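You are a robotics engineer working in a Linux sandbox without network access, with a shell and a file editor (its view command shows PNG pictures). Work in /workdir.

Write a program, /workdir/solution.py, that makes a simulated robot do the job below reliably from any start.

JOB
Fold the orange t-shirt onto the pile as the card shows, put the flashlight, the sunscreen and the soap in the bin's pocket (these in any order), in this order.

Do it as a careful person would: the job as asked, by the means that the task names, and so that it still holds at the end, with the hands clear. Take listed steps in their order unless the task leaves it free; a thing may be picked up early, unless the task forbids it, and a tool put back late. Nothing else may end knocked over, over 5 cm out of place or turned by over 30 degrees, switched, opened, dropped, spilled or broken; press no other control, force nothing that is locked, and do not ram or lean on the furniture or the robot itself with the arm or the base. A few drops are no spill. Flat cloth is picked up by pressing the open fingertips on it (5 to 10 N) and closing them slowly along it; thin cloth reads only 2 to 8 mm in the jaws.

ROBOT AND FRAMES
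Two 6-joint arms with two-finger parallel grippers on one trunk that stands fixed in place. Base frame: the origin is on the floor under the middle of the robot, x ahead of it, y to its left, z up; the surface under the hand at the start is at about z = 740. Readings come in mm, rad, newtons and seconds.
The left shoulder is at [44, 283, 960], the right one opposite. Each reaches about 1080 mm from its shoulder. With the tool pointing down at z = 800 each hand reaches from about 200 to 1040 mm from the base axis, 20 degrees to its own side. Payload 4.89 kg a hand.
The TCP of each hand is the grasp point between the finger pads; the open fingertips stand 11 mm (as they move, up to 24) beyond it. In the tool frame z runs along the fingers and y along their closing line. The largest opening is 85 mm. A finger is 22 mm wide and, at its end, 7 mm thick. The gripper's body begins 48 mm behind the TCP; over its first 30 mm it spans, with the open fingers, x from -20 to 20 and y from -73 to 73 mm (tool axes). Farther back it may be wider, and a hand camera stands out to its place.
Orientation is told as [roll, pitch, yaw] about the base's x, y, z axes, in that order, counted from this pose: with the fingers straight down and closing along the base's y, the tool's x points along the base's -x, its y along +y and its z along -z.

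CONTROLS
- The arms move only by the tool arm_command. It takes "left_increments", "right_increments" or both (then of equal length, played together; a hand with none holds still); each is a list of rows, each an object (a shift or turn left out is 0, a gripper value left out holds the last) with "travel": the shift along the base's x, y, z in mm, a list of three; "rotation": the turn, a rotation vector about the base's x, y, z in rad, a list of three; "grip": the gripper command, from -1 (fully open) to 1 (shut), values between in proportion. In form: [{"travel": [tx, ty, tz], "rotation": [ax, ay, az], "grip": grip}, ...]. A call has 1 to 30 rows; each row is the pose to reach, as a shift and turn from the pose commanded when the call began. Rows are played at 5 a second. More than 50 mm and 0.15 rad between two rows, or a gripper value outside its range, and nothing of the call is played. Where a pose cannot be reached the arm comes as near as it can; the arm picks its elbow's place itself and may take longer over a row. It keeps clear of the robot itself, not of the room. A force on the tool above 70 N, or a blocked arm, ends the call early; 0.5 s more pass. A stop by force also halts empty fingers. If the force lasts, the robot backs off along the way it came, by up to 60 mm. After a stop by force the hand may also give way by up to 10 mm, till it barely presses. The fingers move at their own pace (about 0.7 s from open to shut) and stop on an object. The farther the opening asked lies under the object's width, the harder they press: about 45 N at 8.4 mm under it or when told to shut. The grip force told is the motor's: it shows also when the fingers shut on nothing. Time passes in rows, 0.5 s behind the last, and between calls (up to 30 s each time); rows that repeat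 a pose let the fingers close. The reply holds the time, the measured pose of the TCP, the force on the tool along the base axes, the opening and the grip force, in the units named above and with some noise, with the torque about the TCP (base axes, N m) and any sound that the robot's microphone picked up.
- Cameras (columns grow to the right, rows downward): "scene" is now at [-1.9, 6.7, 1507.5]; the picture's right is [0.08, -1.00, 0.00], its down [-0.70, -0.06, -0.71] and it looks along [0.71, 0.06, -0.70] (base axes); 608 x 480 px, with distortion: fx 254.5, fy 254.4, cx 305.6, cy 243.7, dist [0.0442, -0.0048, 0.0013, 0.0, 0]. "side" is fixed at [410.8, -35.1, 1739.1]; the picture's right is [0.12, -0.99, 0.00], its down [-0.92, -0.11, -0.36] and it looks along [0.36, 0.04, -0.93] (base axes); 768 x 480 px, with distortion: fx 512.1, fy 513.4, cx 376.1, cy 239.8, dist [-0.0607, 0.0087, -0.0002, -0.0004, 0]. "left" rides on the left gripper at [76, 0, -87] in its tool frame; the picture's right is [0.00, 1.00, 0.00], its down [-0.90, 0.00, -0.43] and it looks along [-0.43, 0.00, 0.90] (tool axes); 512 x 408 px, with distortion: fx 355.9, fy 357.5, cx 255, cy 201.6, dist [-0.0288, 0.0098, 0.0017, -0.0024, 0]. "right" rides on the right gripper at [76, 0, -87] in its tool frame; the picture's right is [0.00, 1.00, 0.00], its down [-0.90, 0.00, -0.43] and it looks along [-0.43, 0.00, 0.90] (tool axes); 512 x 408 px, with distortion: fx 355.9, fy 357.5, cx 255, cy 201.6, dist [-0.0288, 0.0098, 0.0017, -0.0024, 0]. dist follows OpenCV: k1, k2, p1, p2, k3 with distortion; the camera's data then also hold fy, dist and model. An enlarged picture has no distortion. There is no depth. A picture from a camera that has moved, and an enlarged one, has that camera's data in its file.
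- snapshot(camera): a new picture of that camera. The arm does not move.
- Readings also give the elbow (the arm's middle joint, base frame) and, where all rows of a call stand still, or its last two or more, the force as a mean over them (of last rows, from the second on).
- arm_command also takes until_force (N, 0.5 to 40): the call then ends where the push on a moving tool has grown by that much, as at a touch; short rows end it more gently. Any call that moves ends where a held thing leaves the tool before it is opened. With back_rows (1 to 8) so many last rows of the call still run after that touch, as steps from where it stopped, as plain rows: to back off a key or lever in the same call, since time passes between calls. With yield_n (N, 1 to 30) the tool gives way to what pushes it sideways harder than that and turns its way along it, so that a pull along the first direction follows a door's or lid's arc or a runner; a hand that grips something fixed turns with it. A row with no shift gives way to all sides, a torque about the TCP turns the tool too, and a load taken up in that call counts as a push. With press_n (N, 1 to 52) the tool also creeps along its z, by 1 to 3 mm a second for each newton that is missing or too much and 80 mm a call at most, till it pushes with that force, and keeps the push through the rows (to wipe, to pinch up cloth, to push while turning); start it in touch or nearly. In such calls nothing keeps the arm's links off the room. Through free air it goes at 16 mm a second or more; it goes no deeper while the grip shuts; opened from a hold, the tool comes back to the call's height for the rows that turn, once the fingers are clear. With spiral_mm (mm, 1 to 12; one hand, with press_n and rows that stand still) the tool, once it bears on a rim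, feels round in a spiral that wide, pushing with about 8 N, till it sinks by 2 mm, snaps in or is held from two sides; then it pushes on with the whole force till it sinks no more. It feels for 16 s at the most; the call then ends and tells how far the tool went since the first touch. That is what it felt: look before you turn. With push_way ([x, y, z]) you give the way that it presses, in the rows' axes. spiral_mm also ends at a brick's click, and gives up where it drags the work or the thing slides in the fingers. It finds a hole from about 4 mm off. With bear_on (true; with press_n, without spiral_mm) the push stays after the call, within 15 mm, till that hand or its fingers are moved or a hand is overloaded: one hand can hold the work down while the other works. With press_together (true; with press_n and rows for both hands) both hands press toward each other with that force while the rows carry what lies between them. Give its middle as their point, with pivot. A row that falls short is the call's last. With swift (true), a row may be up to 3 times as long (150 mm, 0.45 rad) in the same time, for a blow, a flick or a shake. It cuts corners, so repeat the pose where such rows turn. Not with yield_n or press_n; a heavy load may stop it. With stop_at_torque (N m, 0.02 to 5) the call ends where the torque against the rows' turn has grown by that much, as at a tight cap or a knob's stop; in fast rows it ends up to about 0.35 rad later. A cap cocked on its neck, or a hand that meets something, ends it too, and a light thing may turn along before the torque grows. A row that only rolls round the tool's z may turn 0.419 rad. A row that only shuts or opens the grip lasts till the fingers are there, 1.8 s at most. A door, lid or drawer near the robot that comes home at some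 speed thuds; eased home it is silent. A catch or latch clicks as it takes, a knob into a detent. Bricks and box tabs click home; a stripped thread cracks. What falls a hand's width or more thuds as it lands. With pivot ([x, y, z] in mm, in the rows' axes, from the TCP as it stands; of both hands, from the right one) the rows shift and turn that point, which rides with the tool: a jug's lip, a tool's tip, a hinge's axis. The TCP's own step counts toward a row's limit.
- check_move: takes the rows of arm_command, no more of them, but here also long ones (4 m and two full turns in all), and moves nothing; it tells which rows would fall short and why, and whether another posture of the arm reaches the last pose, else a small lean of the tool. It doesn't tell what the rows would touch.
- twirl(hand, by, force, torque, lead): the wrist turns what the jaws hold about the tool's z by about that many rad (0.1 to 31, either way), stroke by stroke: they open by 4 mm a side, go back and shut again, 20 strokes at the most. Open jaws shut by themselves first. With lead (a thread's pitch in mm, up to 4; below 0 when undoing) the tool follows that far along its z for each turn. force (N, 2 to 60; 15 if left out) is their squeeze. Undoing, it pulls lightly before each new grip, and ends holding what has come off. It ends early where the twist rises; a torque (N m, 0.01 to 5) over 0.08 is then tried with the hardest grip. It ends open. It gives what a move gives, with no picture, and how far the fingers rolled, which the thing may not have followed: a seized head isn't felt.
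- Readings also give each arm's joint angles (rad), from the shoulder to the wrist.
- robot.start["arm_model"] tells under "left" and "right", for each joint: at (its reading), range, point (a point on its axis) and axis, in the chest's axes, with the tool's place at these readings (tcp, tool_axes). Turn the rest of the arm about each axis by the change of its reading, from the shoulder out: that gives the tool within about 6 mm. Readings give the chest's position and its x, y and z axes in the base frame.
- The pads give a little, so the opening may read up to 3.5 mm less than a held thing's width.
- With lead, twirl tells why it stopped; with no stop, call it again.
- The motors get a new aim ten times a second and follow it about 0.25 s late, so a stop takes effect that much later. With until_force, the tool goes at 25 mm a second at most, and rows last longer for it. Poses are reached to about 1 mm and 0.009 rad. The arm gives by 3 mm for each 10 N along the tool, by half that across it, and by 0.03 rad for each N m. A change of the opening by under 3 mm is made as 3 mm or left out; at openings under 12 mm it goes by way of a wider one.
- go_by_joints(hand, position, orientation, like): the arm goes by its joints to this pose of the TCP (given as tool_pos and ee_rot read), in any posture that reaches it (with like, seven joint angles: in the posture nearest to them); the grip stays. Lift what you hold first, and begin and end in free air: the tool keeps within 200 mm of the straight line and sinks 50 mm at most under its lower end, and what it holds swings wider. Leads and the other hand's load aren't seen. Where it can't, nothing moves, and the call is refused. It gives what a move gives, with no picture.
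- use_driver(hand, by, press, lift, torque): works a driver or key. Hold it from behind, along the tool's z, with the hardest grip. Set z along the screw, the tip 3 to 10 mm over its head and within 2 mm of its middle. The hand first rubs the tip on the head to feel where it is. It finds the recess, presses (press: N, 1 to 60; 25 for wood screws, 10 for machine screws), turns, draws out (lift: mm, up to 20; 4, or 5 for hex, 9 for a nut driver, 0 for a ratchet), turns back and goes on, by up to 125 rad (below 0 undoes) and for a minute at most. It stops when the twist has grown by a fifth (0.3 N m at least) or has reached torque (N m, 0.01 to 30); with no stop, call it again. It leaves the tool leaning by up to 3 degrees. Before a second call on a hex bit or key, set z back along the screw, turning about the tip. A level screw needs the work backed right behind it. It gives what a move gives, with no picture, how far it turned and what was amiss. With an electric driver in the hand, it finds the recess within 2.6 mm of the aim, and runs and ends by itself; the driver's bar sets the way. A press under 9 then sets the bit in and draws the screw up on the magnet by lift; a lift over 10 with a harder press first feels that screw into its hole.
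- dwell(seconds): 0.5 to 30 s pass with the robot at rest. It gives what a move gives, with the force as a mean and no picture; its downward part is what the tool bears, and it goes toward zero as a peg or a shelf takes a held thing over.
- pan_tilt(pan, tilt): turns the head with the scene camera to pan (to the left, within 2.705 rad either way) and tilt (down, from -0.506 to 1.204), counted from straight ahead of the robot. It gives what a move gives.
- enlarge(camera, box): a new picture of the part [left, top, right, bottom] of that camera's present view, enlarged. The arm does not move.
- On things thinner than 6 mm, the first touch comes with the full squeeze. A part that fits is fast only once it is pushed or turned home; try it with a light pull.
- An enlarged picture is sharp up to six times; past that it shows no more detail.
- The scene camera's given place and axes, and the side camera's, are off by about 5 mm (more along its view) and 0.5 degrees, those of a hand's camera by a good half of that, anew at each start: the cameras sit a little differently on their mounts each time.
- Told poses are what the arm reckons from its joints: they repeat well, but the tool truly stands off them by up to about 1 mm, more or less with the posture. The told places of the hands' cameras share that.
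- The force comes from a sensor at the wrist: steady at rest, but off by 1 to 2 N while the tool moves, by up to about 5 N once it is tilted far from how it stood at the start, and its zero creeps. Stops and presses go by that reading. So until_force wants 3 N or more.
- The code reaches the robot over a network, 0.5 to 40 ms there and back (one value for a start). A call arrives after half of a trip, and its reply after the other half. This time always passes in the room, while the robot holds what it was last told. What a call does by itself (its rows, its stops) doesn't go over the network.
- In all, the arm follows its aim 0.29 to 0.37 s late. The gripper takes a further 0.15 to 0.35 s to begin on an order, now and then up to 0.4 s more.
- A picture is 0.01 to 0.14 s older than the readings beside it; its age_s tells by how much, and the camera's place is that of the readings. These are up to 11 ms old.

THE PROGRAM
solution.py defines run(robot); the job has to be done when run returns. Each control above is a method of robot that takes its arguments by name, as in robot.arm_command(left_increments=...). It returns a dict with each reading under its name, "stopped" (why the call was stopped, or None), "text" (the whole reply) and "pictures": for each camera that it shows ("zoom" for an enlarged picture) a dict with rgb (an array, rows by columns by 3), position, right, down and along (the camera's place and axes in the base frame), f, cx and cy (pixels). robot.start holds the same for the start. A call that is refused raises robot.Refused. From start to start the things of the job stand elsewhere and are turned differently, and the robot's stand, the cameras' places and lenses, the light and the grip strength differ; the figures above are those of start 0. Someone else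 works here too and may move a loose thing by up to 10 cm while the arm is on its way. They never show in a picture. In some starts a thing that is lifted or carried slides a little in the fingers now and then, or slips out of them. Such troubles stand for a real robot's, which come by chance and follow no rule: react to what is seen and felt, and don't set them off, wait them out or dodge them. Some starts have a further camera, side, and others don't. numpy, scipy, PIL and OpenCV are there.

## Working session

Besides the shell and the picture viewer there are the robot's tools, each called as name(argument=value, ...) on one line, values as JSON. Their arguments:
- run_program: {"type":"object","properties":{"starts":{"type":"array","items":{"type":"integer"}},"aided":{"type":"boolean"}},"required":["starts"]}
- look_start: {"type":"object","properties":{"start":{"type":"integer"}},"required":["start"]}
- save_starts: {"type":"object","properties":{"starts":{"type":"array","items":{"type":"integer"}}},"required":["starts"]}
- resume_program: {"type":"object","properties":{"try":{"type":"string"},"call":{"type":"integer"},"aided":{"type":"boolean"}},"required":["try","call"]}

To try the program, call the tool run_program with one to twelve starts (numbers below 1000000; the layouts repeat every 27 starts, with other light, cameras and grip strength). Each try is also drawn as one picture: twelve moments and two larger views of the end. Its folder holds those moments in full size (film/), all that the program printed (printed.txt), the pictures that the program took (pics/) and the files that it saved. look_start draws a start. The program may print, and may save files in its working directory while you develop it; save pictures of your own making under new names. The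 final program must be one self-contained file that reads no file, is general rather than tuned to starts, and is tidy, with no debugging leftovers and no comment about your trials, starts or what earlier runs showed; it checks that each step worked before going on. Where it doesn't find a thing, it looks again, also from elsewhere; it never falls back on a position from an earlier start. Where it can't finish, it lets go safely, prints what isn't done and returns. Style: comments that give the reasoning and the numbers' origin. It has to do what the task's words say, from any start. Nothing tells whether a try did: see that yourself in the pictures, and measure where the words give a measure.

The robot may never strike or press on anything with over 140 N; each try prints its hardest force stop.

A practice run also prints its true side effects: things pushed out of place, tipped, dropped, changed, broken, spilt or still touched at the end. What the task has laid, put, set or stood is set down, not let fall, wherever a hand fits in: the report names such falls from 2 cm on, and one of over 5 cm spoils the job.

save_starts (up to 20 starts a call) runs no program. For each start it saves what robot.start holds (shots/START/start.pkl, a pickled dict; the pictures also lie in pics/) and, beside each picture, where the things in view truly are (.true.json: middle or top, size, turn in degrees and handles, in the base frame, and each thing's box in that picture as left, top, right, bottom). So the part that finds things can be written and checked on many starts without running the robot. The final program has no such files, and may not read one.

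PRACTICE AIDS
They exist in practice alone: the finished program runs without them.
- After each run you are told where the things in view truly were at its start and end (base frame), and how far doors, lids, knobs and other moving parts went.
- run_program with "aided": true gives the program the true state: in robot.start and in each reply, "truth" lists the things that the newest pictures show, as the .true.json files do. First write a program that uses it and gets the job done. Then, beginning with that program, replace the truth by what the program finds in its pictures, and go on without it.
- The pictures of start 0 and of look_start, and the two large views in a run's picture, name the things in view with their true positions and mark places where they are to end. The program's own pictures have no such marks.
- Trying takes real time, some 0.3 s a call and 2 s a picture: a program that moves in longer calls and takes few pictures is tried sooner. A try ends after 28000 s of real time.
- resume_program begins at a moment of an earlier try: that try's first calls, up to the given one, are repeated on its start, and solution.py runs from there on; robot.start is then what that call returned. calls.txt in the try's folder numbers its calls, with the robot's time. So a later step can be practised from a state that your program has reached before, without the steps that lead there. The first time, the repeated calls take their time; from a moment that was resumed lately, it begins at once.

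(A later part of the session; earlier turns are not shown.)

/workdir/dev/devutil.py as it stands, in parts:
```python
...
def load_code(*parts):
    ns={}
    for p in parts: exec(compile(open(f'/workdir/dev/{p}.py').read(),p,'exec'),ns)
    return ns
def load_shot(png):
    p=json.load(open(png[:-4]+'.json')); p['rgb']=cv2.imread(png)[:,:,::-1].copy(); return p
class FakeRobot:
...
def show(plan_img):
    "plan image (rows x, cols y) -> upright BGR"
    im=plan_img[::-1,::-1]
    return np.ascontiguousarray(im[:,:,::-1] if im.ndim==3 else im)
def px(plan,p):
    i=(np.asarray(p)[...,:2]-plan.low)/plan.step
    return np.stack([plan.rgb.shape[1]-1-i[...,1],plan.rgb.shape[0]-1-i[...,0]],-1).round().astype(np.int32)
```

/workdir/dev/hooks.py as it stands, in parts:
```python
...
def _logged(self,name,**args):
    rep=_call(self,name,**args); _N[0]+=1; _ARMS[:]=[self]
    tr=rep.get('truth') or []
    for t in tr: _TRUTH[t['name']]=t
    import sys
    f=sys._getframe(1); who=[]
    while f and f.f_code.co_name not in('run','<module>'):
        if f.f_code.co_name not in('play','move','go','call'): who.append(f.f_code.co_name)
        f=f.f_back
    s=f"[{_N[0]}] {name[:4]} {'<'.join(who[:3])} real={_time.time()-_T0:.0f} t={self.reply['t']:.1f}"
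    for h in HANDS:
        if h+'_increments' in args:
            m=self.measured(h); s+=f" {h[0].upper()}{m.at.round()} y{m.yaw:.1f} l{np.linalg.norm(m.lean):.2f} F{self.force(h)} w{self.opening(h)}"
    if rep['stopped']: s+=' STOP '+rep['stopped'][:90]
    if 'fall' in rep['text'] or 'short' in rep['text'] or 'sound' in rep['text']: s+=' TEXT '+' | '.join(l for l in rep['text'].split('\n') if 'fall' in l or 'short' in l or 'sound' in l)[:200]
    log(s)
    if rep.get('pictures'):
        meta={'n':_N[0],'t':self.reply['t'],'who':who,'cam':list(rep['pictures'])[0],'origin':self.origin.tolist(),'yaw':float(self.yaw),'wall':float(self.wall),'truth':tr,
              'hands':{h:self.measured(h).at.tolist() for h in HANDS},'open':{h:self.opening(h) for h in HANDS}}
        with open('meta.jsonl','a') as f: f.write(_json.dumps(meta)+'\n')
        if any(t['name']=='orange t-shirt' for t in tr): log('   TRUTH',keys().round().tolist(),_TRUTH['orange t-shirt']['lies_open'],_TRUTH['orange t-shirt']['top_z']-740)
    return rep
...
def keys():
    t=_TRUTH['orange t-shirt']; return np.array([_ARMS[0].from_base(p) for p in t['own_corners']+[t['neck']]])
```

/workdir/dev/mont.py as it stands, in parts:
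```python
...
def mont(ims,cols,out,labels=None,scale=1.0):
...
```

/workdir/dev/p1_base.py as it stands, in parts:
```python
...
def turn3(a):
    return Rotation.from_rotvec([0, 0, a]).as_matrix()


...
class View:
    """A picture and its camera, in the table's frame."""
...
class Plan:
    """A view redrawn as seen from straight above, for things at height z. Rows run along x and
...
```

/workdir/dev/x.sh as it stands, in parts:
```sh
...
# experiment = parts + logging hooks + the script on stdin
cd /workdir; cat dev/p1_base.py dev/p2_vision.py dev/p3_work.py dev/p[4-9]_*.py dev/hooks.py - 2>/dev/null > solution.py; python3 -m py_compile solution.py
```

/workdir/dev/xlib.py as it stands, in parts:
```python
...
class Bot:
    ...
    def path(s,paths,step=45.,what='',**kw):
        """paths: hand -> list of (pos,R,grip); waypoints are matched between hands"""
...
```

```bash
cd /workdir; for s in 0 1 2 3 4 7 8 9 13 14 17; do echo == $s; grep -E "^(tip|span|B |pinched)" runs/005_start$s/log.txt | cut -c1-110; grep real= runs/005_start$s/log.txt | tail -1 | cut -c1-150; done; ls runs/005_start5/pics; cat dev/mont.py dev/devutil.py
```

```text
== 0
pinched left [312.6 286.6  -0.8] 4.0 [ 0.2 -0.3  3.8]
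tip [166.  98.] len 462.01731569282117 to keys [ 11.2  94.5 293.6 188.4 433.5]
pinched left [171.6 115.1   0.3] 4.0 [-0.6 -0.3  5. ]
tip [132.  74.] len 501.67718704362073 to keys [522.4 325.8   2.6 255.9 135.3]
pinched left [137.4  90.8   0.1] 3.1 [0.8 0.1 4.2]
tip [ 58. 138.] len 506.1106598363642 to keys [  7.  186.1 513.5  93.7 327.2]
pinched right [ 69.9 158.9   0.3] 3.6 [1.2 0.4 2.5]
span 558.2642994266596 [ 0.3 -4.4  0.1] [ 0.   4.1 -0.7]
[41] arm_ pinch<pinch_tip real=1722 t=123.2 L[ 26. 151. 221.] y-0.3 l0.03 F[ 0.2 -0.3  0.6] w40.3 TEXT left hand out of reach, approached as far as th
== 1
pinched left [318.2 300.2   0. ] 4.0 [-0.3 -0.5  3.9]
tip [172. 120.] len 440.82195952561165 to keys [  5.3  69.  279.1 192.5 423.1]
pinched left [177.3 136.9   0.7] 4.0 [0.  0.1 4.6]
tip [126.  86.] len 496.0362889950694 to keys [514.7 320.6   4.9 256.4 139.1]
pinched left [131.7 101.9   0.6] 4.0 [2.1 0.5 3.4]
tip [ 78. 174.] len 467.6109494013159 to keys [ 63.1 170.4 478.2 110.5 274.8]
pinched left [ 91.2 185.    2.1] 4.5 [-0.2  0.   4.5]
tip [114. 172.] len 441.67861619055094 to keys [431.6 237.4   4.9 190.2  86.1]
pinched right [134.2 174.2  -1.8] 3.5 [0.1 0.5 3.8]
span 505.02780945299406 [-0.  -3.6 -0.2] [-0.2  2.9 -0.8]
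[50] arm_ pinch<pinch_tip real=2134 t=141.8 L[ 34. 150. 233.] y-0.3 l0.02 F[ 0.6 -0.4 -0.2] w40.5 TEXT left hand out of reach, approached as far as th
== 2
pinched left [273.2 281.1  -1.2] 4.3 [1.6 0.5 4.8]
tip [174.  94.] len 460.5778978631085 to keys [  6.2  88.  290.3 202.  439. ]
pinched left [180.3 111.3  -0.3] 3.5 [ 0.7 -0.1  4.8]
tip [130.  80.] len 498.19674828324605 to keys [521.5 317.4   1.9 262.  126.8]
pinched left [136.2  96.2  -0.1] 3.5 [1.5 1.9 5. ]
tip [ 50. 190.] len 480.10415536631217 to keys [  3.2 180.5 490.2 113.8 317. ]
pinched right [ 61.8 211.8  -0.2] 3.2 [0.  0.2 3.2]
span 558.4156722625428 [ 1.4 -4.6  0.2] [-0.4  4.6 -0.9]
pinched left [197.1 165.   -0.5] 3.5 [ 0.3 -0.3  4. ]
span 375.4949298580236 [ 1.  -4.6  0.2] [-0.4  4.4 -1.5]
B [183.5  22.6] off outline 3.0017303653315186
[51] arm_ pinch<pinch_tip real=2017 t=143.0 L[156.  82. 146.] y-0.9 l0.02 F[1.  0.5 0.4] w39.7 TEXT left hand out of reach, approached as far as the a
== 3
pinched left [190.6 326.6  -2.1] 3.6 [-0.4  0.2  4.8]
tip [172. 104.] len 453.6298050172629 to keys [  4.7  77.7 273.4 237.8 434.8]
pinched left [178.1 119.7  -0.7] 3.6 [-0.9 -0.1  4.3]
tip [ 70. 136.] len 498.4536086738665 to keys [513.1 298.1   5.4 276.3 143.6]
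pinched left [ 79.3 150.7  -0.7] 3.6 [ 0.1 -0.   4.8]
tip [ 40. 158.] len 507.2908435996061 to keys [  1.6 202.8 514.7 142.5 309.7]
pinched right [ 53.2 176.1  -1.1] 3.6 [-0.6  0.1  3.7]
span 553.982824458881 [-0.  -2.4 -0.4] [-0.6  3.8 -0.4]
pinched left [197.8 169.4  -0.2] 3.6 [ 0.8 -1.5  4. ]
span 362.467282415657 [ 0.7 -1.6 -0.4] [-0.8  2.6 -0.3]
B [181.   16.8] off outline 1.226596045664003
[51] arm_ pinch<pinch_tip real=1835 t=111.1 L[154.  80. 149.] y-0.9 l0.01 F[0.  0.7 0.7] w40.3 TEXT left hand out of reach, approached as far as the a
== 4
pinched left [330.1 357.1  -1.5] 3.6 [0.4 0.8 3.9]
tip [182. 112.] len 441.2799564902082 to keys [  5.4  96.8 268.8 167.4 414.5]
pinched left [190.  128.3  -0.9] 4.5 [-0.9  0.3  4.8]
tip [ 82. 124.] len 497.87548644214246 to keys [517.4 306.3   8.9 246.7 150.3]
pinched left [ 91.5 139.4  -0.5] 3.6 [-0.9  0.5  4.9]
tip [  6. 264.] len 480.4081597974789 to keys [ 21.2 266.4 495.8 286.  290.1]
[31] arm_ pinch<pinch_tip real=1010 t=75.0 R[ 24. 262.  73.] y0.2 l0.00 F[0.2 0.7 0.1] w39.6 TEXT right hand out of reach, approached as far as the ar
== 7
pinched left [293.7 240.8  -1.7] 3.6 [-1.   0.1  4.8]
tip [192. 106.] len 440.45431091090484 to keys [  9.7  84.7 278.7 191.6 418.7]
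pinched left [197.1 121.5  -0.7] 4.3 [-0.7 -0.3  5.5]
tip [122. 118.] len 474.3711626985772 to keys [495.7 308.5  48.4 240.3  99.1]
pinched left [133.7 132.   -0.6] 4.7 [-0.8  0.2  5.2]
tip [ 70. 174.] len 473.8311935700308 to keys [  7.5 203.7 479.8 127.5 321.1]
[31] arm_ pinch<pinch_tip real=1014 t=70.1 R[ 87. 160. 112.] y0.3 l0.55 F[-0.1 -0.1 -0.1] w39.6 TEXT right hand out of reach, approached as far as the
== 8
pinched left [246.5 302.3  -0.3] 4.0 [-0.3 -0.4  4.2]
tip [192. 112.] len 435.5088977277043 to keys [  5.7  85.4 287.9 179.1 419.6]
pinched left [195.8 129.4  -0.2] 4.0 [-0.6 -0.1  4.8]
tip [124. 114.] len 476.01680642599166 to keys [504.3 291.5   7.2 195.7 125.7]
pinched left [129.5 130.8  -0.1] 3.6 [-0.4  0.5  5. ]
tip [116. 140.] len 462.46729614103526 to keys [ 29.8 136.6 481.3   9.2 256.4]
pinched right [128.1 162.    3.6] 6.8 [ 1.  -0.3  4.3]
span 476.8239290724216 [-0.  -2.9 -0.6] [0.1 1.9 0.1]
pinched left [ 94.6 296.9  -0.8] 4.4 [-0.8 -0.2  5. ]
span 303.23641938443416 [-0.1 -2.8 -0.2] [0.3 2.1 0.5]
B [240.5 102.3] off outline 2.493013457602758
pinched left [222.3 109.5   0. ] 2.4 [-0.8 -0.1  4.8]
span 299.13714755448126 [-0.3 -3.2 -0.3] [0.  2.  0.5]
[61] snap picture<look real=2187 t=151.4
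== 9
pinched left [149.7 312.5  -1.9] 3.6 [-0.3 -0.4  4.7]
tip [184. 102.] len 448.2856232359008 to keys [  3.4  81.3 280.4 186.4 424.4]
pinched left [189.9 119.1  -0.6] 3.1 [-0.9 -0.1  4.3]
tip [162.  72.] len 485.477084938105 to keys [501.5 264.3   5.5 264.6 192.3]
pinched left [166.2  89.5  -0.7] 4.4 [-1.3 -0.7  4.1]
tip [ 40. 178.] len 495.2413553006251 to keys [  8.1 174.4 505.   90.2 294.1]
[30] arm_ pinch<pinch_tip real=993 t=70.7 R[ 64. 179.  81.] y0.3 l0.29 F[-0.6 -0.4 -0.2] w40.0 TEXT right hand out of reach, approached as far as the 
== 13
pinched left [325.1 295.4  -1.8] 3.5 [1.5 0.6 3.5]
tip [178. 100.] len 453.36960639195917 to keys [  3.8  84.1 287.2 188.1 431.1]
pinched left [185.6 116.   -0.5] 3.3 [0.5 0.7 3.7]
tip [ 70. 132.] len 501.14269424985133 to keys [515.3 305.7   5.5 233.1 107.6]
pinched left [ 85.8 139.6  -0.1] 2.9 [-0.8 -0.1  5.3]
tip [106.  78.] len 514.9951456081892 to keys [  4.  185.2 533.5 152.6 332. ]
pinched right [122.6  96.2  -0.5] 3.5 [-0.6  0.2  4.1]
span 560.0 [-0.  -4.2 -0.5] [ 1.   4.4 -0.1]
[41] arm_ pinch<pinch_tip real=1998 t=114.7 L[ 31. 138. 218.] y-0.6 l0.03 F[-0.2  0.  -0.3] w40.5 TEXT left hand out of reach, approached as far as th
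== 14
pinched left [271.9 333.5  -3. ] 4.0 [ 0.4 -0.4  4.5]
tip [166. 106.] len 455.60070236995904 to keys [  5.5 101.4 273.5 194.8 427.9]
pinched left [172.3 122.8  -0.4] 4.0 [-0.3 -0.5  4.9]
tip [118.  94.] len 495.0353522729463 to keys [511.8 315.5   5.5 241.7 120.3]
pinched left [123.4 111.1  -0.5] 4.0 [0.7 0.2 4.3]
tip [116. 108.] len 485.8188962977871 to keys [  3.  154.3 494.   84.7 271.8]
[29] snap picture<look real=1660 t=112.3
== 17
pinched left [195.1 284.2  -3.5] 4.1 [-0.5 -0.   5.3]
tip [146. 108.] len 466.347509910796 to keys [  4.4  91.  305.4 225.2 435.9]
pinched left [152.  124.9  -0.9] 3.5 [0.2 0.9 4.6]
tip [132.  84.] len 493.8218302181466 to keys [503.  313.2  11.9 201.  125.3]
pinched left [138.3 100.3  -1.1] 3.5 [-0.5 -0.1  4.9]
tip [ 98. 138.] len 476.64242362592944 to keys [ 21.7 132.  488.4   7.9 251.8]
pinched right [115.1 156.6   4.3] 4.1 [-0.2  0.1  3.5]
span 499.8287763733564 [-0.2 -3.3 -0.3] [-0.2  3.3 -1.1]
pinched left [111.1 168.6  -0.3] 2.7 [-0.3 -0.3  5.6]
span 455.9321268541942 [-0.5 -2.7 -0.4] [0.3 3.9 0. ]
B [-83.2  27.5] off outline 64.07950546715716
[51] arm_ pinch<pinch_tip real=2020 t=146.3 L[-18. 156. 257.] y0.5 l0.03 F[-0.2  0.5  0.4] w40.5 TEXT left hand out of reach, approached as far as the
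000_left.json
000_left.png
000_right.json
000_right.png
000_scene.json
000_scene.png
000_side.json
000_side.png
002_left.json
002_left.png
003_right.json
003_right.png
005_left.json
005_left.png
014_right.json
014_right.png
026_right.json
026_right.png
038_right.json
038_right.png
050_right.json
050_right.png
059_zoom.json
059_zoom.png
064_left.json
064_left.png
072_zoom.json
072_zoom.png
077_left.json
077_left.png
085_zoom.json
085_zoom.png
092_left.json
092_left.png
import cv2,numpy as np,sys
def mont(ims,cols,out,labels=None,scale=1.0):
    ims=[cv2.resize(i,None,fx=scale,fy=scale,interpolation=cv2.INTER_AREA if scale<1 else cv2.INTER_CUBIC) if scale!=1 else i.copy() for i in ims]
    h=max(i.shape[0] for i in ims);w=max(i.shape[1] for i in ims)
    rows=(len(ims)+cols-1)//cols
    M=np.zeros((rows*h,cols*w,3),np.uint8)
    for k,i in enumerate(ims):
        if i.ndim==2: i=cv2.cvtColor(i,cv2.COLOR_GRAY2BGR)
        r,c=divmod(k,cols)
        M[r*h:r*h+i.shape[0],c*w:c*w+i.shape[1]]=i
        if labels: 
            cv2.putText(M,str(labels[k]),(c*w+3,r*h+16),0,0.55,(0,0,0),3)
            cv2.putText(M,str(labels[k]),(c*w+3,r*h+16),0,0.55,(0,255,255),1)
    cv2.imwrite(out,M)
import sys,os,json,pickle,glob,re
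sys.path.insert(0,'/workdir/dev')
import numpy as np,cv2
from mont import mont
np.set_printoptions(precision=1,suppress=True,linewidth=170)
def load_code(*parts):
    ns={}
    for p in parts: exec(compile(open(f'/workdir/dev/{p}.py').read(),p,'exec'),ns)
    return ns
def load_shot(png):
    p=json.load(open(png[:-4]+'.json')); p['rgb']=cv2.imread(png)[:,:,::-1].copy(); return p
class FakeRobot:
    def __init__(s,i): s.start=pickle.load(open(f'/workdir/shots/{i}/start.pkl','rb'))
def truth(i):
    T={}
    for f in glob.glob(f'/workdir/shots/{i}/pics/*.true.json'):
        for t in json.load(open(f))['things']: T[t['name']]=t
    return T
def show(plan_img):
    "plan image (rows x, cols y) -> upright BGR"
    im=plan_img[::-1,::-1]
    return np.ascontiguousarray(im[:,:,::-1] if im.ndim==3 else im)
def px(plan,p):
    i=(np.asarray(p)[...,:2]-plan.low)/plan.step
    return np.stack([plan.rgb.shape[1]-1-i[...,1],plan.rgb.shape[0]-1-i[...,0]],-1).round().astype(np.int32)
```

```bash
cd /workdir; for s in 0 2 4 7 9; do echo == $s; grep -E "reach" runs/005_start$s/log.txt | cut -c1-420; done; python3 - <<'E'
import sys; sys.path.insert(0,'dev')
from devutil import *
ims=[];lab=[]
for s in (2,3):
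    for f in sorted(glob.glob(f'runs/005_start{s}/pics/*.png')):
        n=os.path.basename(f)
        if n.startswith('000') or n.startswith('002') or n.startswith('003'): continue
        im=cv2.imread(f); im=cv2.resize(im,(512,int(512*im.shape[0]/im.shape[1])))[:470]
        ims.append(im);lab.append(f'{s} {n}')
mont(ims,4,'view/a.png',lab,0.9)
E
```

```text
== 0
[40] arm_ pinch<pinch_tip real=1713 t=121.7 L[ 27. 158. 240.] y-0.3 l0.03 F[ 0.4 -0.2  0.1] w40.3 TEXT left hand out of reach, approached as far as the arm can: row 4 (row 4: the arm would meet the other arm; short by 87.0 mm and 0.07 rad)
[41] arm_ pinch<pinch_tip real=1722 t=123.2 L[ 26. 151. 221.] y-0.3 l0.03 F[ 0.2 -0.3  0.6] w40.3 TEXT left hand out of reach, approached as far as the arm can: row 1 (row 1: the arm would meet the other arm; short by 25.0 mm and 0.017 rad)
== 2
[50] arm_ pinch<pinch_tip real=2004 t=142.1 L[156.  82. 146.] y-0.9 l0.01 F[1.1 0.6 0.4] w39.7 TEXT left hand out of reach, approached as far as the arm can: row 5 (row 5: the arm would meet the other arm; short by 91.0 mm and 0.192 rad)
[51] arm_ pinch<pinch_tip real=2017 t=143.0 L[156.  82. 146.] y-0.9 l0.02 F[1.  0.5 0.4] w39.7 TEXT left hand out of reach, approached as far as the arm can: row 1 (row 1: the arm would meet the other arm; short by 40.0 mm and 0.052 rad)
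== 4
[30] arm_ pinch<pinch_tip real=983 t=74.2 R[ 25. 262.  76.] y0.2 l0.00 F[-0.1  0.3 -0.5] w39.6 TEXT right hand out of reach, approached as far as the arm can: row 4 (row 4: the arm would meet the other arm; short by 8.0 mm and 0.017 rad)
[31] arm_ pinch<pinch_tip real=1010 t=75.0 R[ 24. 262.  73.] y0.2 l0.00 F[0.2 0.7 0.1] w39.6 TEXT right hand out of reach, approached as far as the arm can: row 1 (row 1: the arm would meet the other arm; short by 38.0 mm and 0.0 rad)
== 7
[30] arm_ pinch<pinch_tip real=981 t=69.2 R[ 86. 160. 115.] y0.3 l0.55 F[-0.3  0.3  0. ] w39.6 TEXT right hand out of reach, approached as far as the arm can: row 4 (row 4: the arm would meet the other arm; short by 45.0 mm and 0.087 rad)
[31] arm_ pinch<pinch_tip real=1014 t=70.1 R[ 87. 160. 112.] y0.3 l0.55 F[-0.1 -0.1 -0.1] w39.6 TEXT right hand out of reach, approached as far as the arm can: row 1 (row 1: the arm would meet the other arm; short by 37.0 mm and 0.017 rad)
== 9
[29] arm_ pinch<pinch_tip real=963 t=69.8 R[ 64. 179.  82.] y0.3 l0.29 F[-0.5 -0.6 -0.1] w40.0 TEXT right hand out of reach, approached as far as the arm can: row 3 (row 3: the arm would meet the other arm; short by 10.0 mm and 0.017 rad)
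[30] arm_ pinch<pinch_tip real=993 t=70.7 R[ 64. 179.  81.] y0.3 l0.29 F[-0.6 -0.4 -0.2] w40.0 TEXT right hand out of reach, approached as far as the arm can: row 1 (row 1: the arm would meet the other arm; short by 42.0 mm and 0.0 rad)
```

View /workdir/view/a.png

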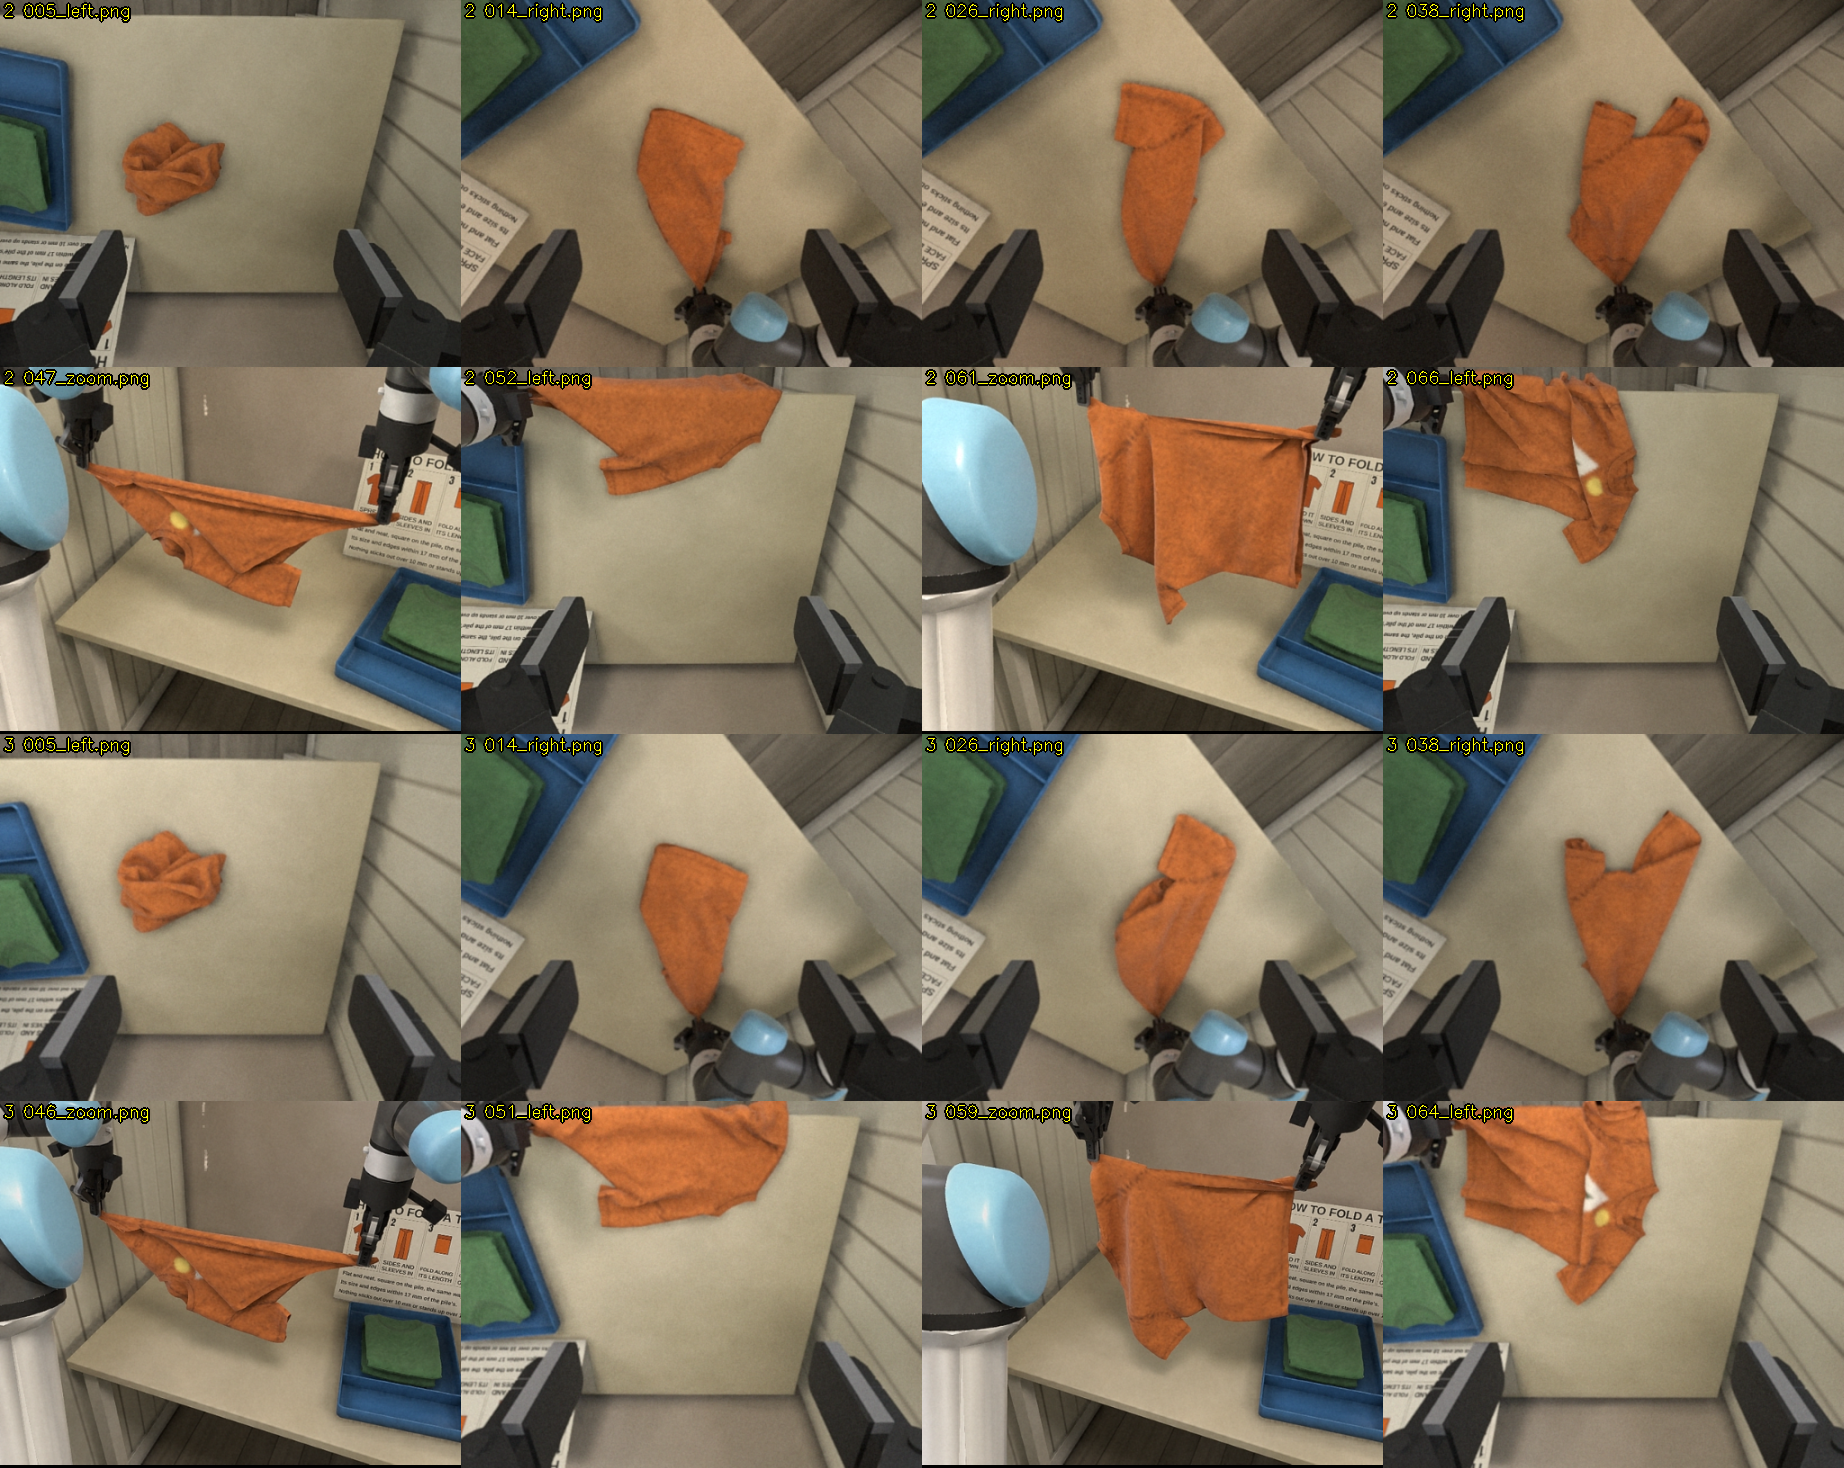

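```bash
cd /workdir; for s in 2 3 8 17; do echo == $s; grep -E "TRUTH" runs/005_start$s/log.txt | tail -5; done; cat > dev/runs.py <<'E'
from devutil import *
ns=load_code('p1_base','p2_vision'); globals().update(ns)
class FA:
    def __init__(s,m): s.origin=np.array(m['origin']); s.turn=turn3(m['yaw'])
    def from_base(s,p): return s.turn.T@(np.asarray(p,float)-s.origin)
def shots(run):
    "list of (meta, View, keys) for the pictures of a run"
    metas=[json.loads(l) for l in open(run+'/meta.jsonl')]
    files=[f for f in sorted(glob.glob(run+'/pics/*.png')) if not os.path.basename(f).startswith('000')]
    out=[]
    for m,f in zip(metas,files):
        fa=FA(m); v=View(load_shot(f),fa); v.file=f; v.fa=fa
        t=[t for t in m['truth'] if t['name']=='orange t-shirt']
        k=np.array([fa.from_base(p) for p in t[0]['own_corners']+[t[0]['neck']]]) if t else None
        out.append((m,v,k))
    return out
def planpic(v,k,low=(-60,-60),high=(560,640),step=1.5,z=3):
    p=Plan(v,low,high,z,step); im=show(p.rgb).copy()
    if k is not None:
        for n,q in zip('ABDCN',k):
            c=tuple(int(x) for x in px(p,q)); cv2.circle(im,c,3,(255,255,255),-1); cv2.putText(im,f'{n}{q[2]:.0f}',(c[0]+4,c[1]),0,0.45,(255,0,0),1)
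    return im
E
python3 - <<'E'
import sys; sys.path.insert(0,'dev')
from runs import *
ims=[];lab=[]
for s in (0,1,2,3,4,5,7,8,9,13,14,17):
    S=shots(f'runs/005_start{s}')
    m,v,k=S[3]
    ims.append(planpic(v,k,(60,20),(500,500),1.0)); lab.append(s)
mont(ims,4,'view/a.png',lab)
E
```

```text
== 2
   TRUTH [[53.0, 189.0, 2.0], [229.0, 211.0, 11.0], [446.0, 479.0, 30.0], [146.0, 129.0, 1.0], [362.0, 244.0, 5.0]] 0.47 48.0
   TRUTH [[89.0, -61.0, 388.0], [91.0, 195.0, 221.0], [88.0, 531.0, 389.0], [107.0, 115.0, 140.0], [89.0, 355.0, 217.0]] 0.15 399.0
   TRUTH [[19.0, 17.0, 47.0], [126.0, 244.0, 13.0], [29.0, 494.0, -126.0], [204.0, 166.0, 1.0], [128.0, 413.0, 2.0]] 0.45 59.0
   TRUTH [[88.0, -62.0, 522.0], [89.0, -47.0, 259.0], [85.0, 184.0, 101.0], [90.0, 336.0, 525.0], [60.0, 281.0, 297.0]] 0.13 537.0
   TRUTH [[-1.0, 27.0, 65.0], [183.0, 23.0, 13.0], [381.0, 258.0, 7.0], [-14.0, 280.0, -75.0], [159.0, 364.0, 13.0]] 0.62 77.0
== 3
   TRUTH [[41.0, 157.0, 2.0], [231.0, 225.0, 6.0], [444.0, 477.0, 29.0], [173.0, 106.0, 1.0], [328.0, 273.0, 2.0]] 0.44 42.0
   TRUTH [[91.0, -63.0, 384.0], [91.0, 195.0, 219.0], [90.0, 525.0, 387.0], [109.0, 108.0, 139.0], [91.0, 351.0, 212.0]] 0.15 396.0
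   TRUTH [[22.0, 16.0, 46.0], [143.0, 242.0, 5.0], [-10.0, 484.0, -33.0], [204.0, 149.0, 1.0], [171.0, 400.0, 2.0]] 0.52 56.0
   TRUTH [[91.0, -64.0, 520.0], [112.0, -57.0, 263.0], [73.0, 188.0, 96.0], [90.0, 332.0, 514.0], [96.0, 312.0, 304.0]] 0.12 535.0
   TRUTH [[1.0, 26.0, 66.0], [181.0, 17.0, 2.0], [387.0, 244.0, 1.0], [-21.0, 365.0, 0.0], [176.0, 380.0, 8.0]] 0.7 76.0
== 8
   TRUTH [[36.0, 33.0, 34.0], [26.0, 166.0, 14.0], [34.0, 493.0, 6.0], [22.0, 13.0, 51.0], [96.0, 250.0, 4.0]] 0.32 58.0
   TRUTH [[107.0, -38.0, 511.0], [119.0, 10.0, 263.0], [94.0, 229.0, 331.0], [90.0, -65.0, 522.0], [96.0, 231.0, 519.0]] 0.15 536.0
   TRUTH [[11.0, 39.0, 48.0], [240.0, 102.0, 2.0], [141.0, 331.0, 17.0], [1.0, 26.0, 68.0], [-10.0, 281.0, 19.0]] 0.43 77.0
   TRUTH [[99.0, -46.0, 441.0], [90.0, 275.0, 475.0], [55.0, 209.0, 138.0], [89.0, -64.0, 474.0], [10.0, 74.0, 314.0]] 0.21 486.0
   TRUTH [[226.0, 280.0, 9.0], [44.0, 430.0, 25.0], [230.0, 356.0, 7.0], [62.0, 78.0, 10.0], [110.0, 210.0, 3.0]] 0.28 66.0
== 17
   TRUTH [[117.0, 128.0, 2.0], [188.0, 235.0, 30.0], [449.0, 478.0, 23.0], [103.0, 132.0, 17.0], [325.0, 247.0, 7.0]] 0.35 43.0
   TRUTH [[100.0, -62.0, 369.0], [81.0, 105.0, 380.0], [90.0, 472.0, 380.0], [90.0, -59.0, 392.0], [122.0, 202.0, 322.0]] 0.19 403.0
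   TRUTH [[33.0, 15.0, 34.0], [12.0, 175.0, 32.0], [15.0, 484.0, -56.0], [22.0, 21.0, 55.0], [91.0, 266.0, 14.0]] 0.28 61.0
   TRUTH [[89.0, 286.0, 402.0], [77.0, 417.0, 483.0], [76.0, 257.0, 195.0], [88.0, -61.0, 527.0], [25.0, 116.0, 400.0]] 0.18 542.0
   TRUTH [[-83.0, 28.0, -252.0], [73.0, 73.0, -414.0], [-47.0, 92.0, -385.0], [2.0, 32.0, 74.0], [33.0, 123.0, -144.0]] 0.11 80.0
```

View /workdir/view/a.png

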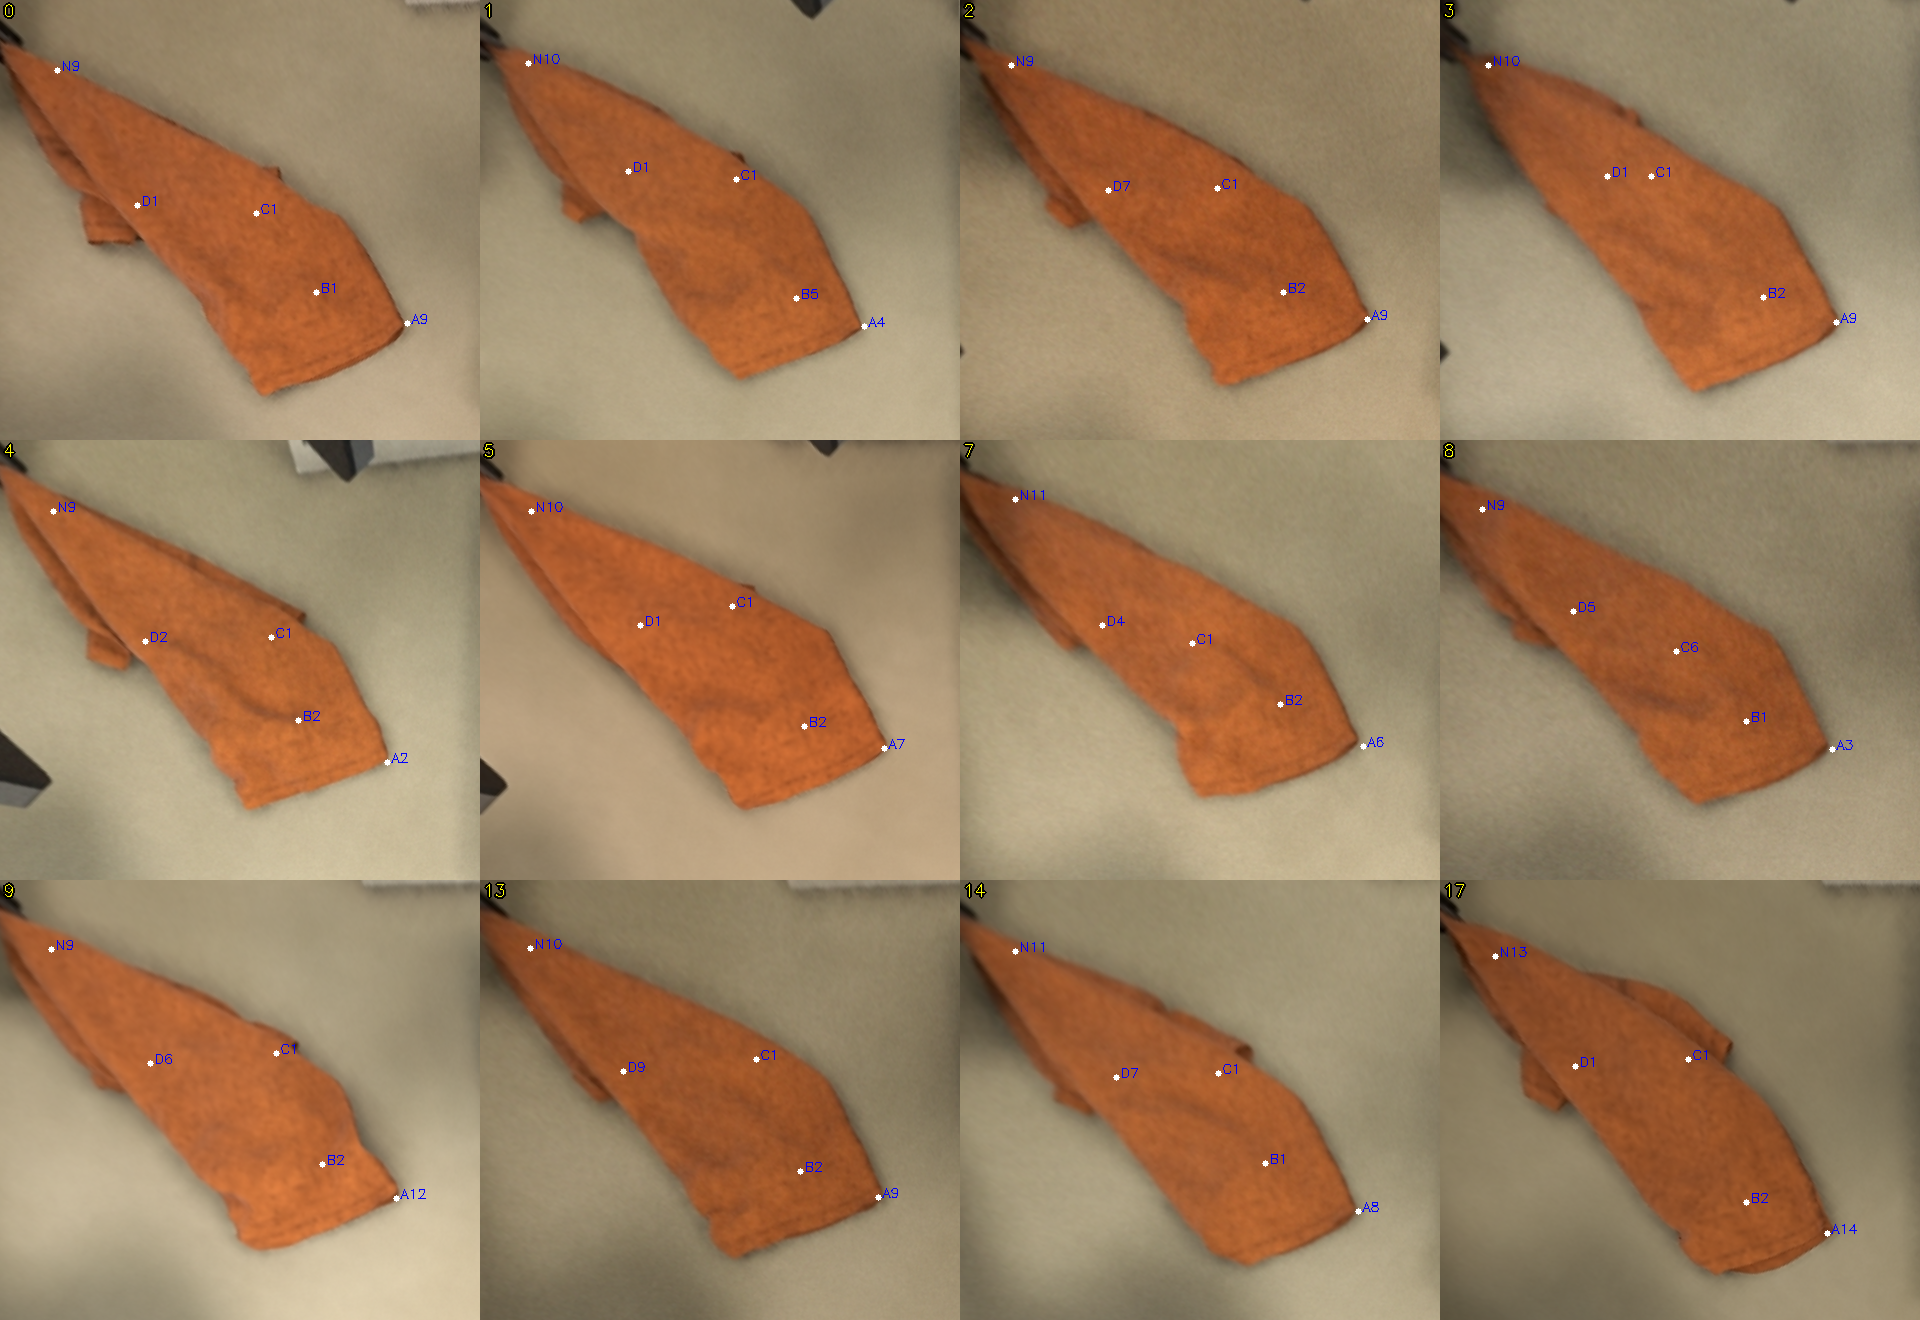

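```bash
cd /workdir; cat dev/geo.py; python3 - <<'E'
import sys; sys.path.insert(0,'dev')
from runs import *
r=FakeRobot(0); m=r.start['arm_model']['left']
for k in m: print(k,np.round(np.array(m[k],float),2).tolist())
E
for s in 0 1 2 3 4 7 9 13 17; do echo == $s; grep -E "^frame" runs/005_start$s/log.txt | cut -c1-200;  grep -E " (L|R)\[" runs/005_start$s/log.txt | tail -6 | cut -c1-170; done | grep -E "==|frame|move_pair|reach|arm_  " | cut -c1-175
```

```text
import numpy as np, cv2, json, pickle
def load_pic(png):
    p=json.load(open(png[:-4]+'.json'))
    p={k:(np.array(v,float) if isinstance(v,list) else v) for k,v in p.items()}
    p['rgb']=cv2.imread(png)[:,:,::-1].copy()
    return p
def project(p,P):
    P=np.asarray(P,float); d=P-p['position']
    z=d@p['along']; x=(d@p['right'])/z; y=(d@p['down'])/z
    if p.get('dist') is not None:
        k1,k2,p1,p2,k3=p['dist']; r2=np.minimum(x*x+y*y,4)
        g=1+k1*r2+k2*r2*r2+k3*r2**3
        x,y=x*g+2*p1*x*y+p2*(r2+2*x*x),y*g+p1*(r2+2*y*y)+2*p2*x*y
    u=p['f']*x+p['cx']; v=p.get('fy',p['f'])*y+p['cy']
    return np.stack([np.where(z>0,u,-1e4),np.where(z>0,v,-1e4)],-1)
def ortho(p,x0,x1,y0,y1,z,res=1.0):
    xs=np.arange(x1,x0,-res); ys=np.arange(y1,y0,-res)
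    X,Y=np.meshgrid(xs,ys,indexing='ij')
    uv=project(p,np.stack([X,Y,np.full_like(X,z)],-1)).astype(np.float32)
    return cv2.remap(p['rgb'],uv[...,0],uv[...,1],cv2.INTER_CUBIC)
def grid(im,x0,x1,y0,y1,res,step=100):
    im=im.copy()
    for x in range(int(np.ceil(x0/step)*step),int(x1),step):
        r=int((x1-x)/res); cv2.line(im,(0,r),(im.shape[1],r),(255,255,255),1); cv2.putText(im,str(x),(2,r-2),0,0.4,(0,255,255),1)
    for y in range(int(np.ceil(y0/step)*step),int(y1),step):
        c=int((y1-y)/res); cv2.line(im,(c,0),(c,im.shape[0]),(255,255,255),1); cv2.putText(im,str(y),(c+2,12),0,0.4,(0,255,255),1)
    return im
def truth(i):
    T={}
    for c in ['scene','side','left','right']:
        for t in json.load(open(f'shots/{i}/pics/000_{c}.true.json'))['things']: T[t['name']]=t
    return T
at [0.12, 0.07, 0.0, 1.64, 1.71, 1.57, 0.12]
range [[-2.97, 2.97], [-1.66, 1.95], [0.0, 0.0], [0.03, 2.86], [-1.15, 4.76], [-2.97, 2.97], [-3.05, 3.05]]
point [[60.0, 420.0, 0.0], [43.6, 283.0, 0.0], [43.6, 283.0, 0.0], [87.1, 409.7, 424.1], [472.7, 363.7, 370.8], [457.7, 237.6, 370.8], [557.1, 225.8, 271.0]]
axis [[0.0, 0.0, -1.0], [0.12, 0.99, 0.0], [0.0, 0.0, 0.0], [0.12, 0.99, 0.0], [-0.12, -0.99, 0.0], [0.99, -0.12, 0.0], [-0.0, -0.0, 1.0]]
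slides [0.0, 0.0, 0.0, 0.0, 0.0, 0.0, 0.0]
tcp [557.4, 225.9, 128.9]
tool_axes [[-1.0, 0.0, -0.0], [0.0, 1.0, 0.0], [0.0, 0.0, -1.0]]
== 0
frame [559.1 188.5 740. ] 0.007349907772284884 wall 638.660019293303 bin [ 254.5 -166.5] -0.1821683412027446 feet {'left': array([-497.1,  235.1,  220.1]), 'right': array([-50
[36] arm_ move_pair real=1637 t=114.2 L[ 19. 591.  40.] y-1.6 l0.28 F[-0.  -3.7 -0.1] w3.1 R[19. 42. 39.] y1.6 l0.01 F[0.7 2.7 0.1] w3.6
[40] arm_ pinch<pinch_tip real=1713 t=121.7 L[ 27. 158. 240.] y-0.3 l0.03 F[ 0.4 -0.2  0.1] w40.3 TEXT left hand out of reach, approached as far as the arm can: row 4 (ro
[41] arm_ pinch<pinch_tip real=1722 t=123.2 L[ 26. 151. 221.] y-0.3 l0.03 F[ 0.2 -0.3  0.6] w40.3 TEXT left hand out of reach, approached as far as the arm can: row 1 (ro
== 1
frame [614.1  22.4 740. ] 0.004035518490107443 wall 658.3581918996307 bin [ 243.9 -141.4] 0.045423275026554966 feet {'left': array([-552.5,  399.8,  219.9]), 'right': array([-
[45] arm_ move_pair real=2025 t=134.8 L[ 20. 537.  41.] y-1.6 l0.21 F[ 0.7 -2.4  0.8] w4.0 R[20. 41. 41.] y1.6 l0.01 F[-0.3  2.3 -0.5] w3.2
[49] arm_ pinch<pinch_tip real=2116 t=140.3 L[ 36. 158. 253.] y-0.3 l0.02 F[-0.4 -0.5  0.6] w40.5 TEXT left hand out of reach, approached as far as the arm can: row 4 (ro
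[50] arm_ pinch<pinch_tip real=2134 t=141.8 L[ 34. 150. 233.] y-0.3 l0.02 F[ 0.6 -0.4 -0.2] w40.5 TEXT left hand out of reach, approached as far as the arm can: row 1 (ro
== 2
frame [607.6 105.7 740. ] 0.003927678758133185 wall 621.2087129071796 bin [ 257.  -172.2] -0.21535771997174802 feet {'left': array([-546.4,  316.6,  220. ]), 'right': array([-
[46] arm_ move_pair real=1922 t=135.7 L[ -2. 417.  59.] y1.6 l0.00 F[ 1.1 -2.9  0.1] w3.5 R[-1. 51. 59.] y1.6 l0.01 F[0.4 3.9 0.5] w3.2
[50] arm_ pinch<pinch_tip real=2004 t=142.1 L[156.  82. 146.] y-0.9 l0.01 F[1.1 0.6 0.4] w39.7 TEXT left hand out of reach, approached as far as the arm can: row 5 (row 5
[51] arm_ pinch<pinch_tip real=2017 t=143.0 L[156.  82. 146.] y-0.9 l0.02 F[1.  0.5 0.4] w39.7 TEXT left hand out of reach, approached as far as the arm can: row 1 (row 1
== 3
frame [623.1 113.2 740. ] 0.005847241416149871 wall 630.9331563206871 bin [ 275. -152.] 0.10121545124403586 feet {'left': array([-561.2,  310. ,  219.8]), 'right': array([-566
[46] arm_ move_pair real=1758 t=103.9 L[  0. 403.  60.] y1.6 l0.01 F[ 0.2 -1.8 -0.5] w3.1 R[-1. 51. 59.] y1.6 l0.01 F[-0.5  1.3  0.1] w3.1
[50] arm_ pinch<pinch_tip real=1825 t=110.3 L[154.  79. 149.] y-0.9 l0.01 F[ 0.4  0.4 -0.2] w40.3 TEXT left hand out of reach, approached as far as the arm can: row 5 (ro
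[51] arm_ pinch<pinch_tip real=1835 t=111.1 L[154.  80. 149.] y-0.9 l0.01 F[0.  0.7 0.7] w40.3 TEXT left hand out of reach, approached as far as the arm can: row 1 (row 1
== 4
frame [554.2  21.1 740. ] -0.0017266426435830068 wall 725.2987546521493 bin [ 246.2 -137.5] -0.02499483209482989 feet {'left': array([-495. ,  398. ,  220.2]), 'right': array(
[26] arm_  real=834 t=68.4 L[326. 350. 146.] y-2.3 l0.05 F[-0.7  0.2  0.8] w3.3
[27] arm_  real=855 t=69.7 L[439. 470.  20.] y-2.3 l0.12 F[-0.3 -0.   0.7] w3.3
[30] arm_ pinch<pinch_tip real=983 t=74.2 R[ 25. 262.  76.] y0.2 l0.00 F[-0.1  0.3 -0.5] w39.6 TEXT right hand out of reach, approached as far as the arm can: row 4 (row 
[31] arm_ pinch<pinch_tip real=1010 t=75.0 R[ 24. 262.  73.] y0.2 l0.00 F[0.2 0.7 0.1] w39.6 TEXT right hand out of reach, approached as far as the arm can: row 1 (row 1:
== 7
frame [606.6 188.2 740. ] 0.0070816403779587755 wall 588.738149581688 bin [ 267.7 -158.3] -0.1355277352419142 feet {'left': array([-544.9,  235.5,  220. ]), 'right': array([-5
[26] arm_  real=866 t=63.3 L[363. 390. 103.] y-2.3 l0.29 F[-0.7  0.2  1.3] w3.6
[27] arm_  real=892 t=64.6 L[439. 470.  19.] y-2.3 l0.48 F[-1.7  1.3  1.6] w3.6
[30] arm_ pinch<pinch_tip real=981 t=69.2 R[ 86. 160. 115.] y0.3 l0.55 F[-0.3  0.3  0. ] w39.6 TEXT right hand out of reach, approached as far as the arm can: row 4 (row 
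[31] arm_ pinch<pinch_tip real=1014 t=70.1 R[ 87. 160. 112.] y0.3 l0.55 F[-0.1 -0.1 -0.1] w39.6 TEXT right hand out of reach, approached as far as the arm can: row 1 (row
== 9
frame [575.3 160.8 740. ] -0.009220031626585707 wall 674.8362323806874 bin [ 244.4 -161.9] 0.1553642406870992 feet {'left': array([-517.6,  254.5,  220. ]), 'right': array([-5
[26] arm_  real=833 t=65.1 L[439. 470.  20.] y0.8 l0.28 F[ 0.1 -0.6 -0.7] w3.9
[29] arm_ pinch<pinch_tip real=963 t=69.8 R[ 64. 179.  82.] y0.3 l0.29 F[-0.5 -0.6 -0.1] w40.0 TEXT right hand out of reach, approached as far as the arm can: row 3 (row 
[30] arm_ pinch<pinch_tip real=993 t=70.7 R[ 64. 179.  81.] y0.3 l0.29 F[-0.6 -0.4 -0.2] w40.0 TEXT right hand out of reach, approached as far as the arm can: row 1 (row 
== 13
frame [556.9 211.2 740. ] 0.006273718210436596 wall 670.817292906366 bin [ 245.9 -156. ] 0.12297187113095076 feet {'left': array([-495.6,  212. ,  220. ]), 'right': array([-50
[36] arm_ move_pair real=1896 t=105.7 L[ 19. 592.  40.] y-1.6 l0.12 F[-0.  -2.  -0.3] w2.9 R[19. 41. 39.] y1.6 l0.00 F[0.5 2.9 0.2] w3.3
[40] arm_ pinch<pinch_tip real=1987 t=113.5 L[ 32. 144. 232.] y-0.6 l0.03 F[ 0.1 -0.  -0.6] w40.5 TEXT left hand out of reach, approached as far as the arm can: row 4 (ro
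[41] arm_ pinch<pinch_tip real=1998 t=114.7 L[ 31. 138. 218.] y-0.6 l0.03 F[-0.2  0.  -0.3] w40.5 TEXT left hand out of reach, approached as far as the arm can: row 1 (ro
== 17
frame [557.1 221.2 740. ] -0.0037741241830741845 wall 622.0306918856686 bin [ 267.4 -139.8] 0.0370201154540547 feet {'left': array([-497.9,  196.9,  220. ]), 'right': array([-
[46] arm_ move_pair real=1906 t=138.9 L[ -1. 498.  61.] y1.6 l0.00 F[ 0.1 -2.6  0.1] w2.4 R[-0. 52. 59.] y1.6 l0.01 F[0.5 2.6 0. ] w3.2
[50] arm_ pinch<pinch_tip real=2003 t=144.7 L[-14. 164. 278.] y0.4 l0.03 F[0.1 0.  0.5] w40.5 TEXT left hand out of reach, approached as far as the arm can: row 3 (row 3:
[51] arm_ pinch<pinch_tip real=2020 t=146.3 L[-18. 156. 257.] y0.5 l0.03 F[-0.2  0.5  0.4] w40.5 TEXT left hand out of reach, approached as far as the arm can: row 1 (row
```

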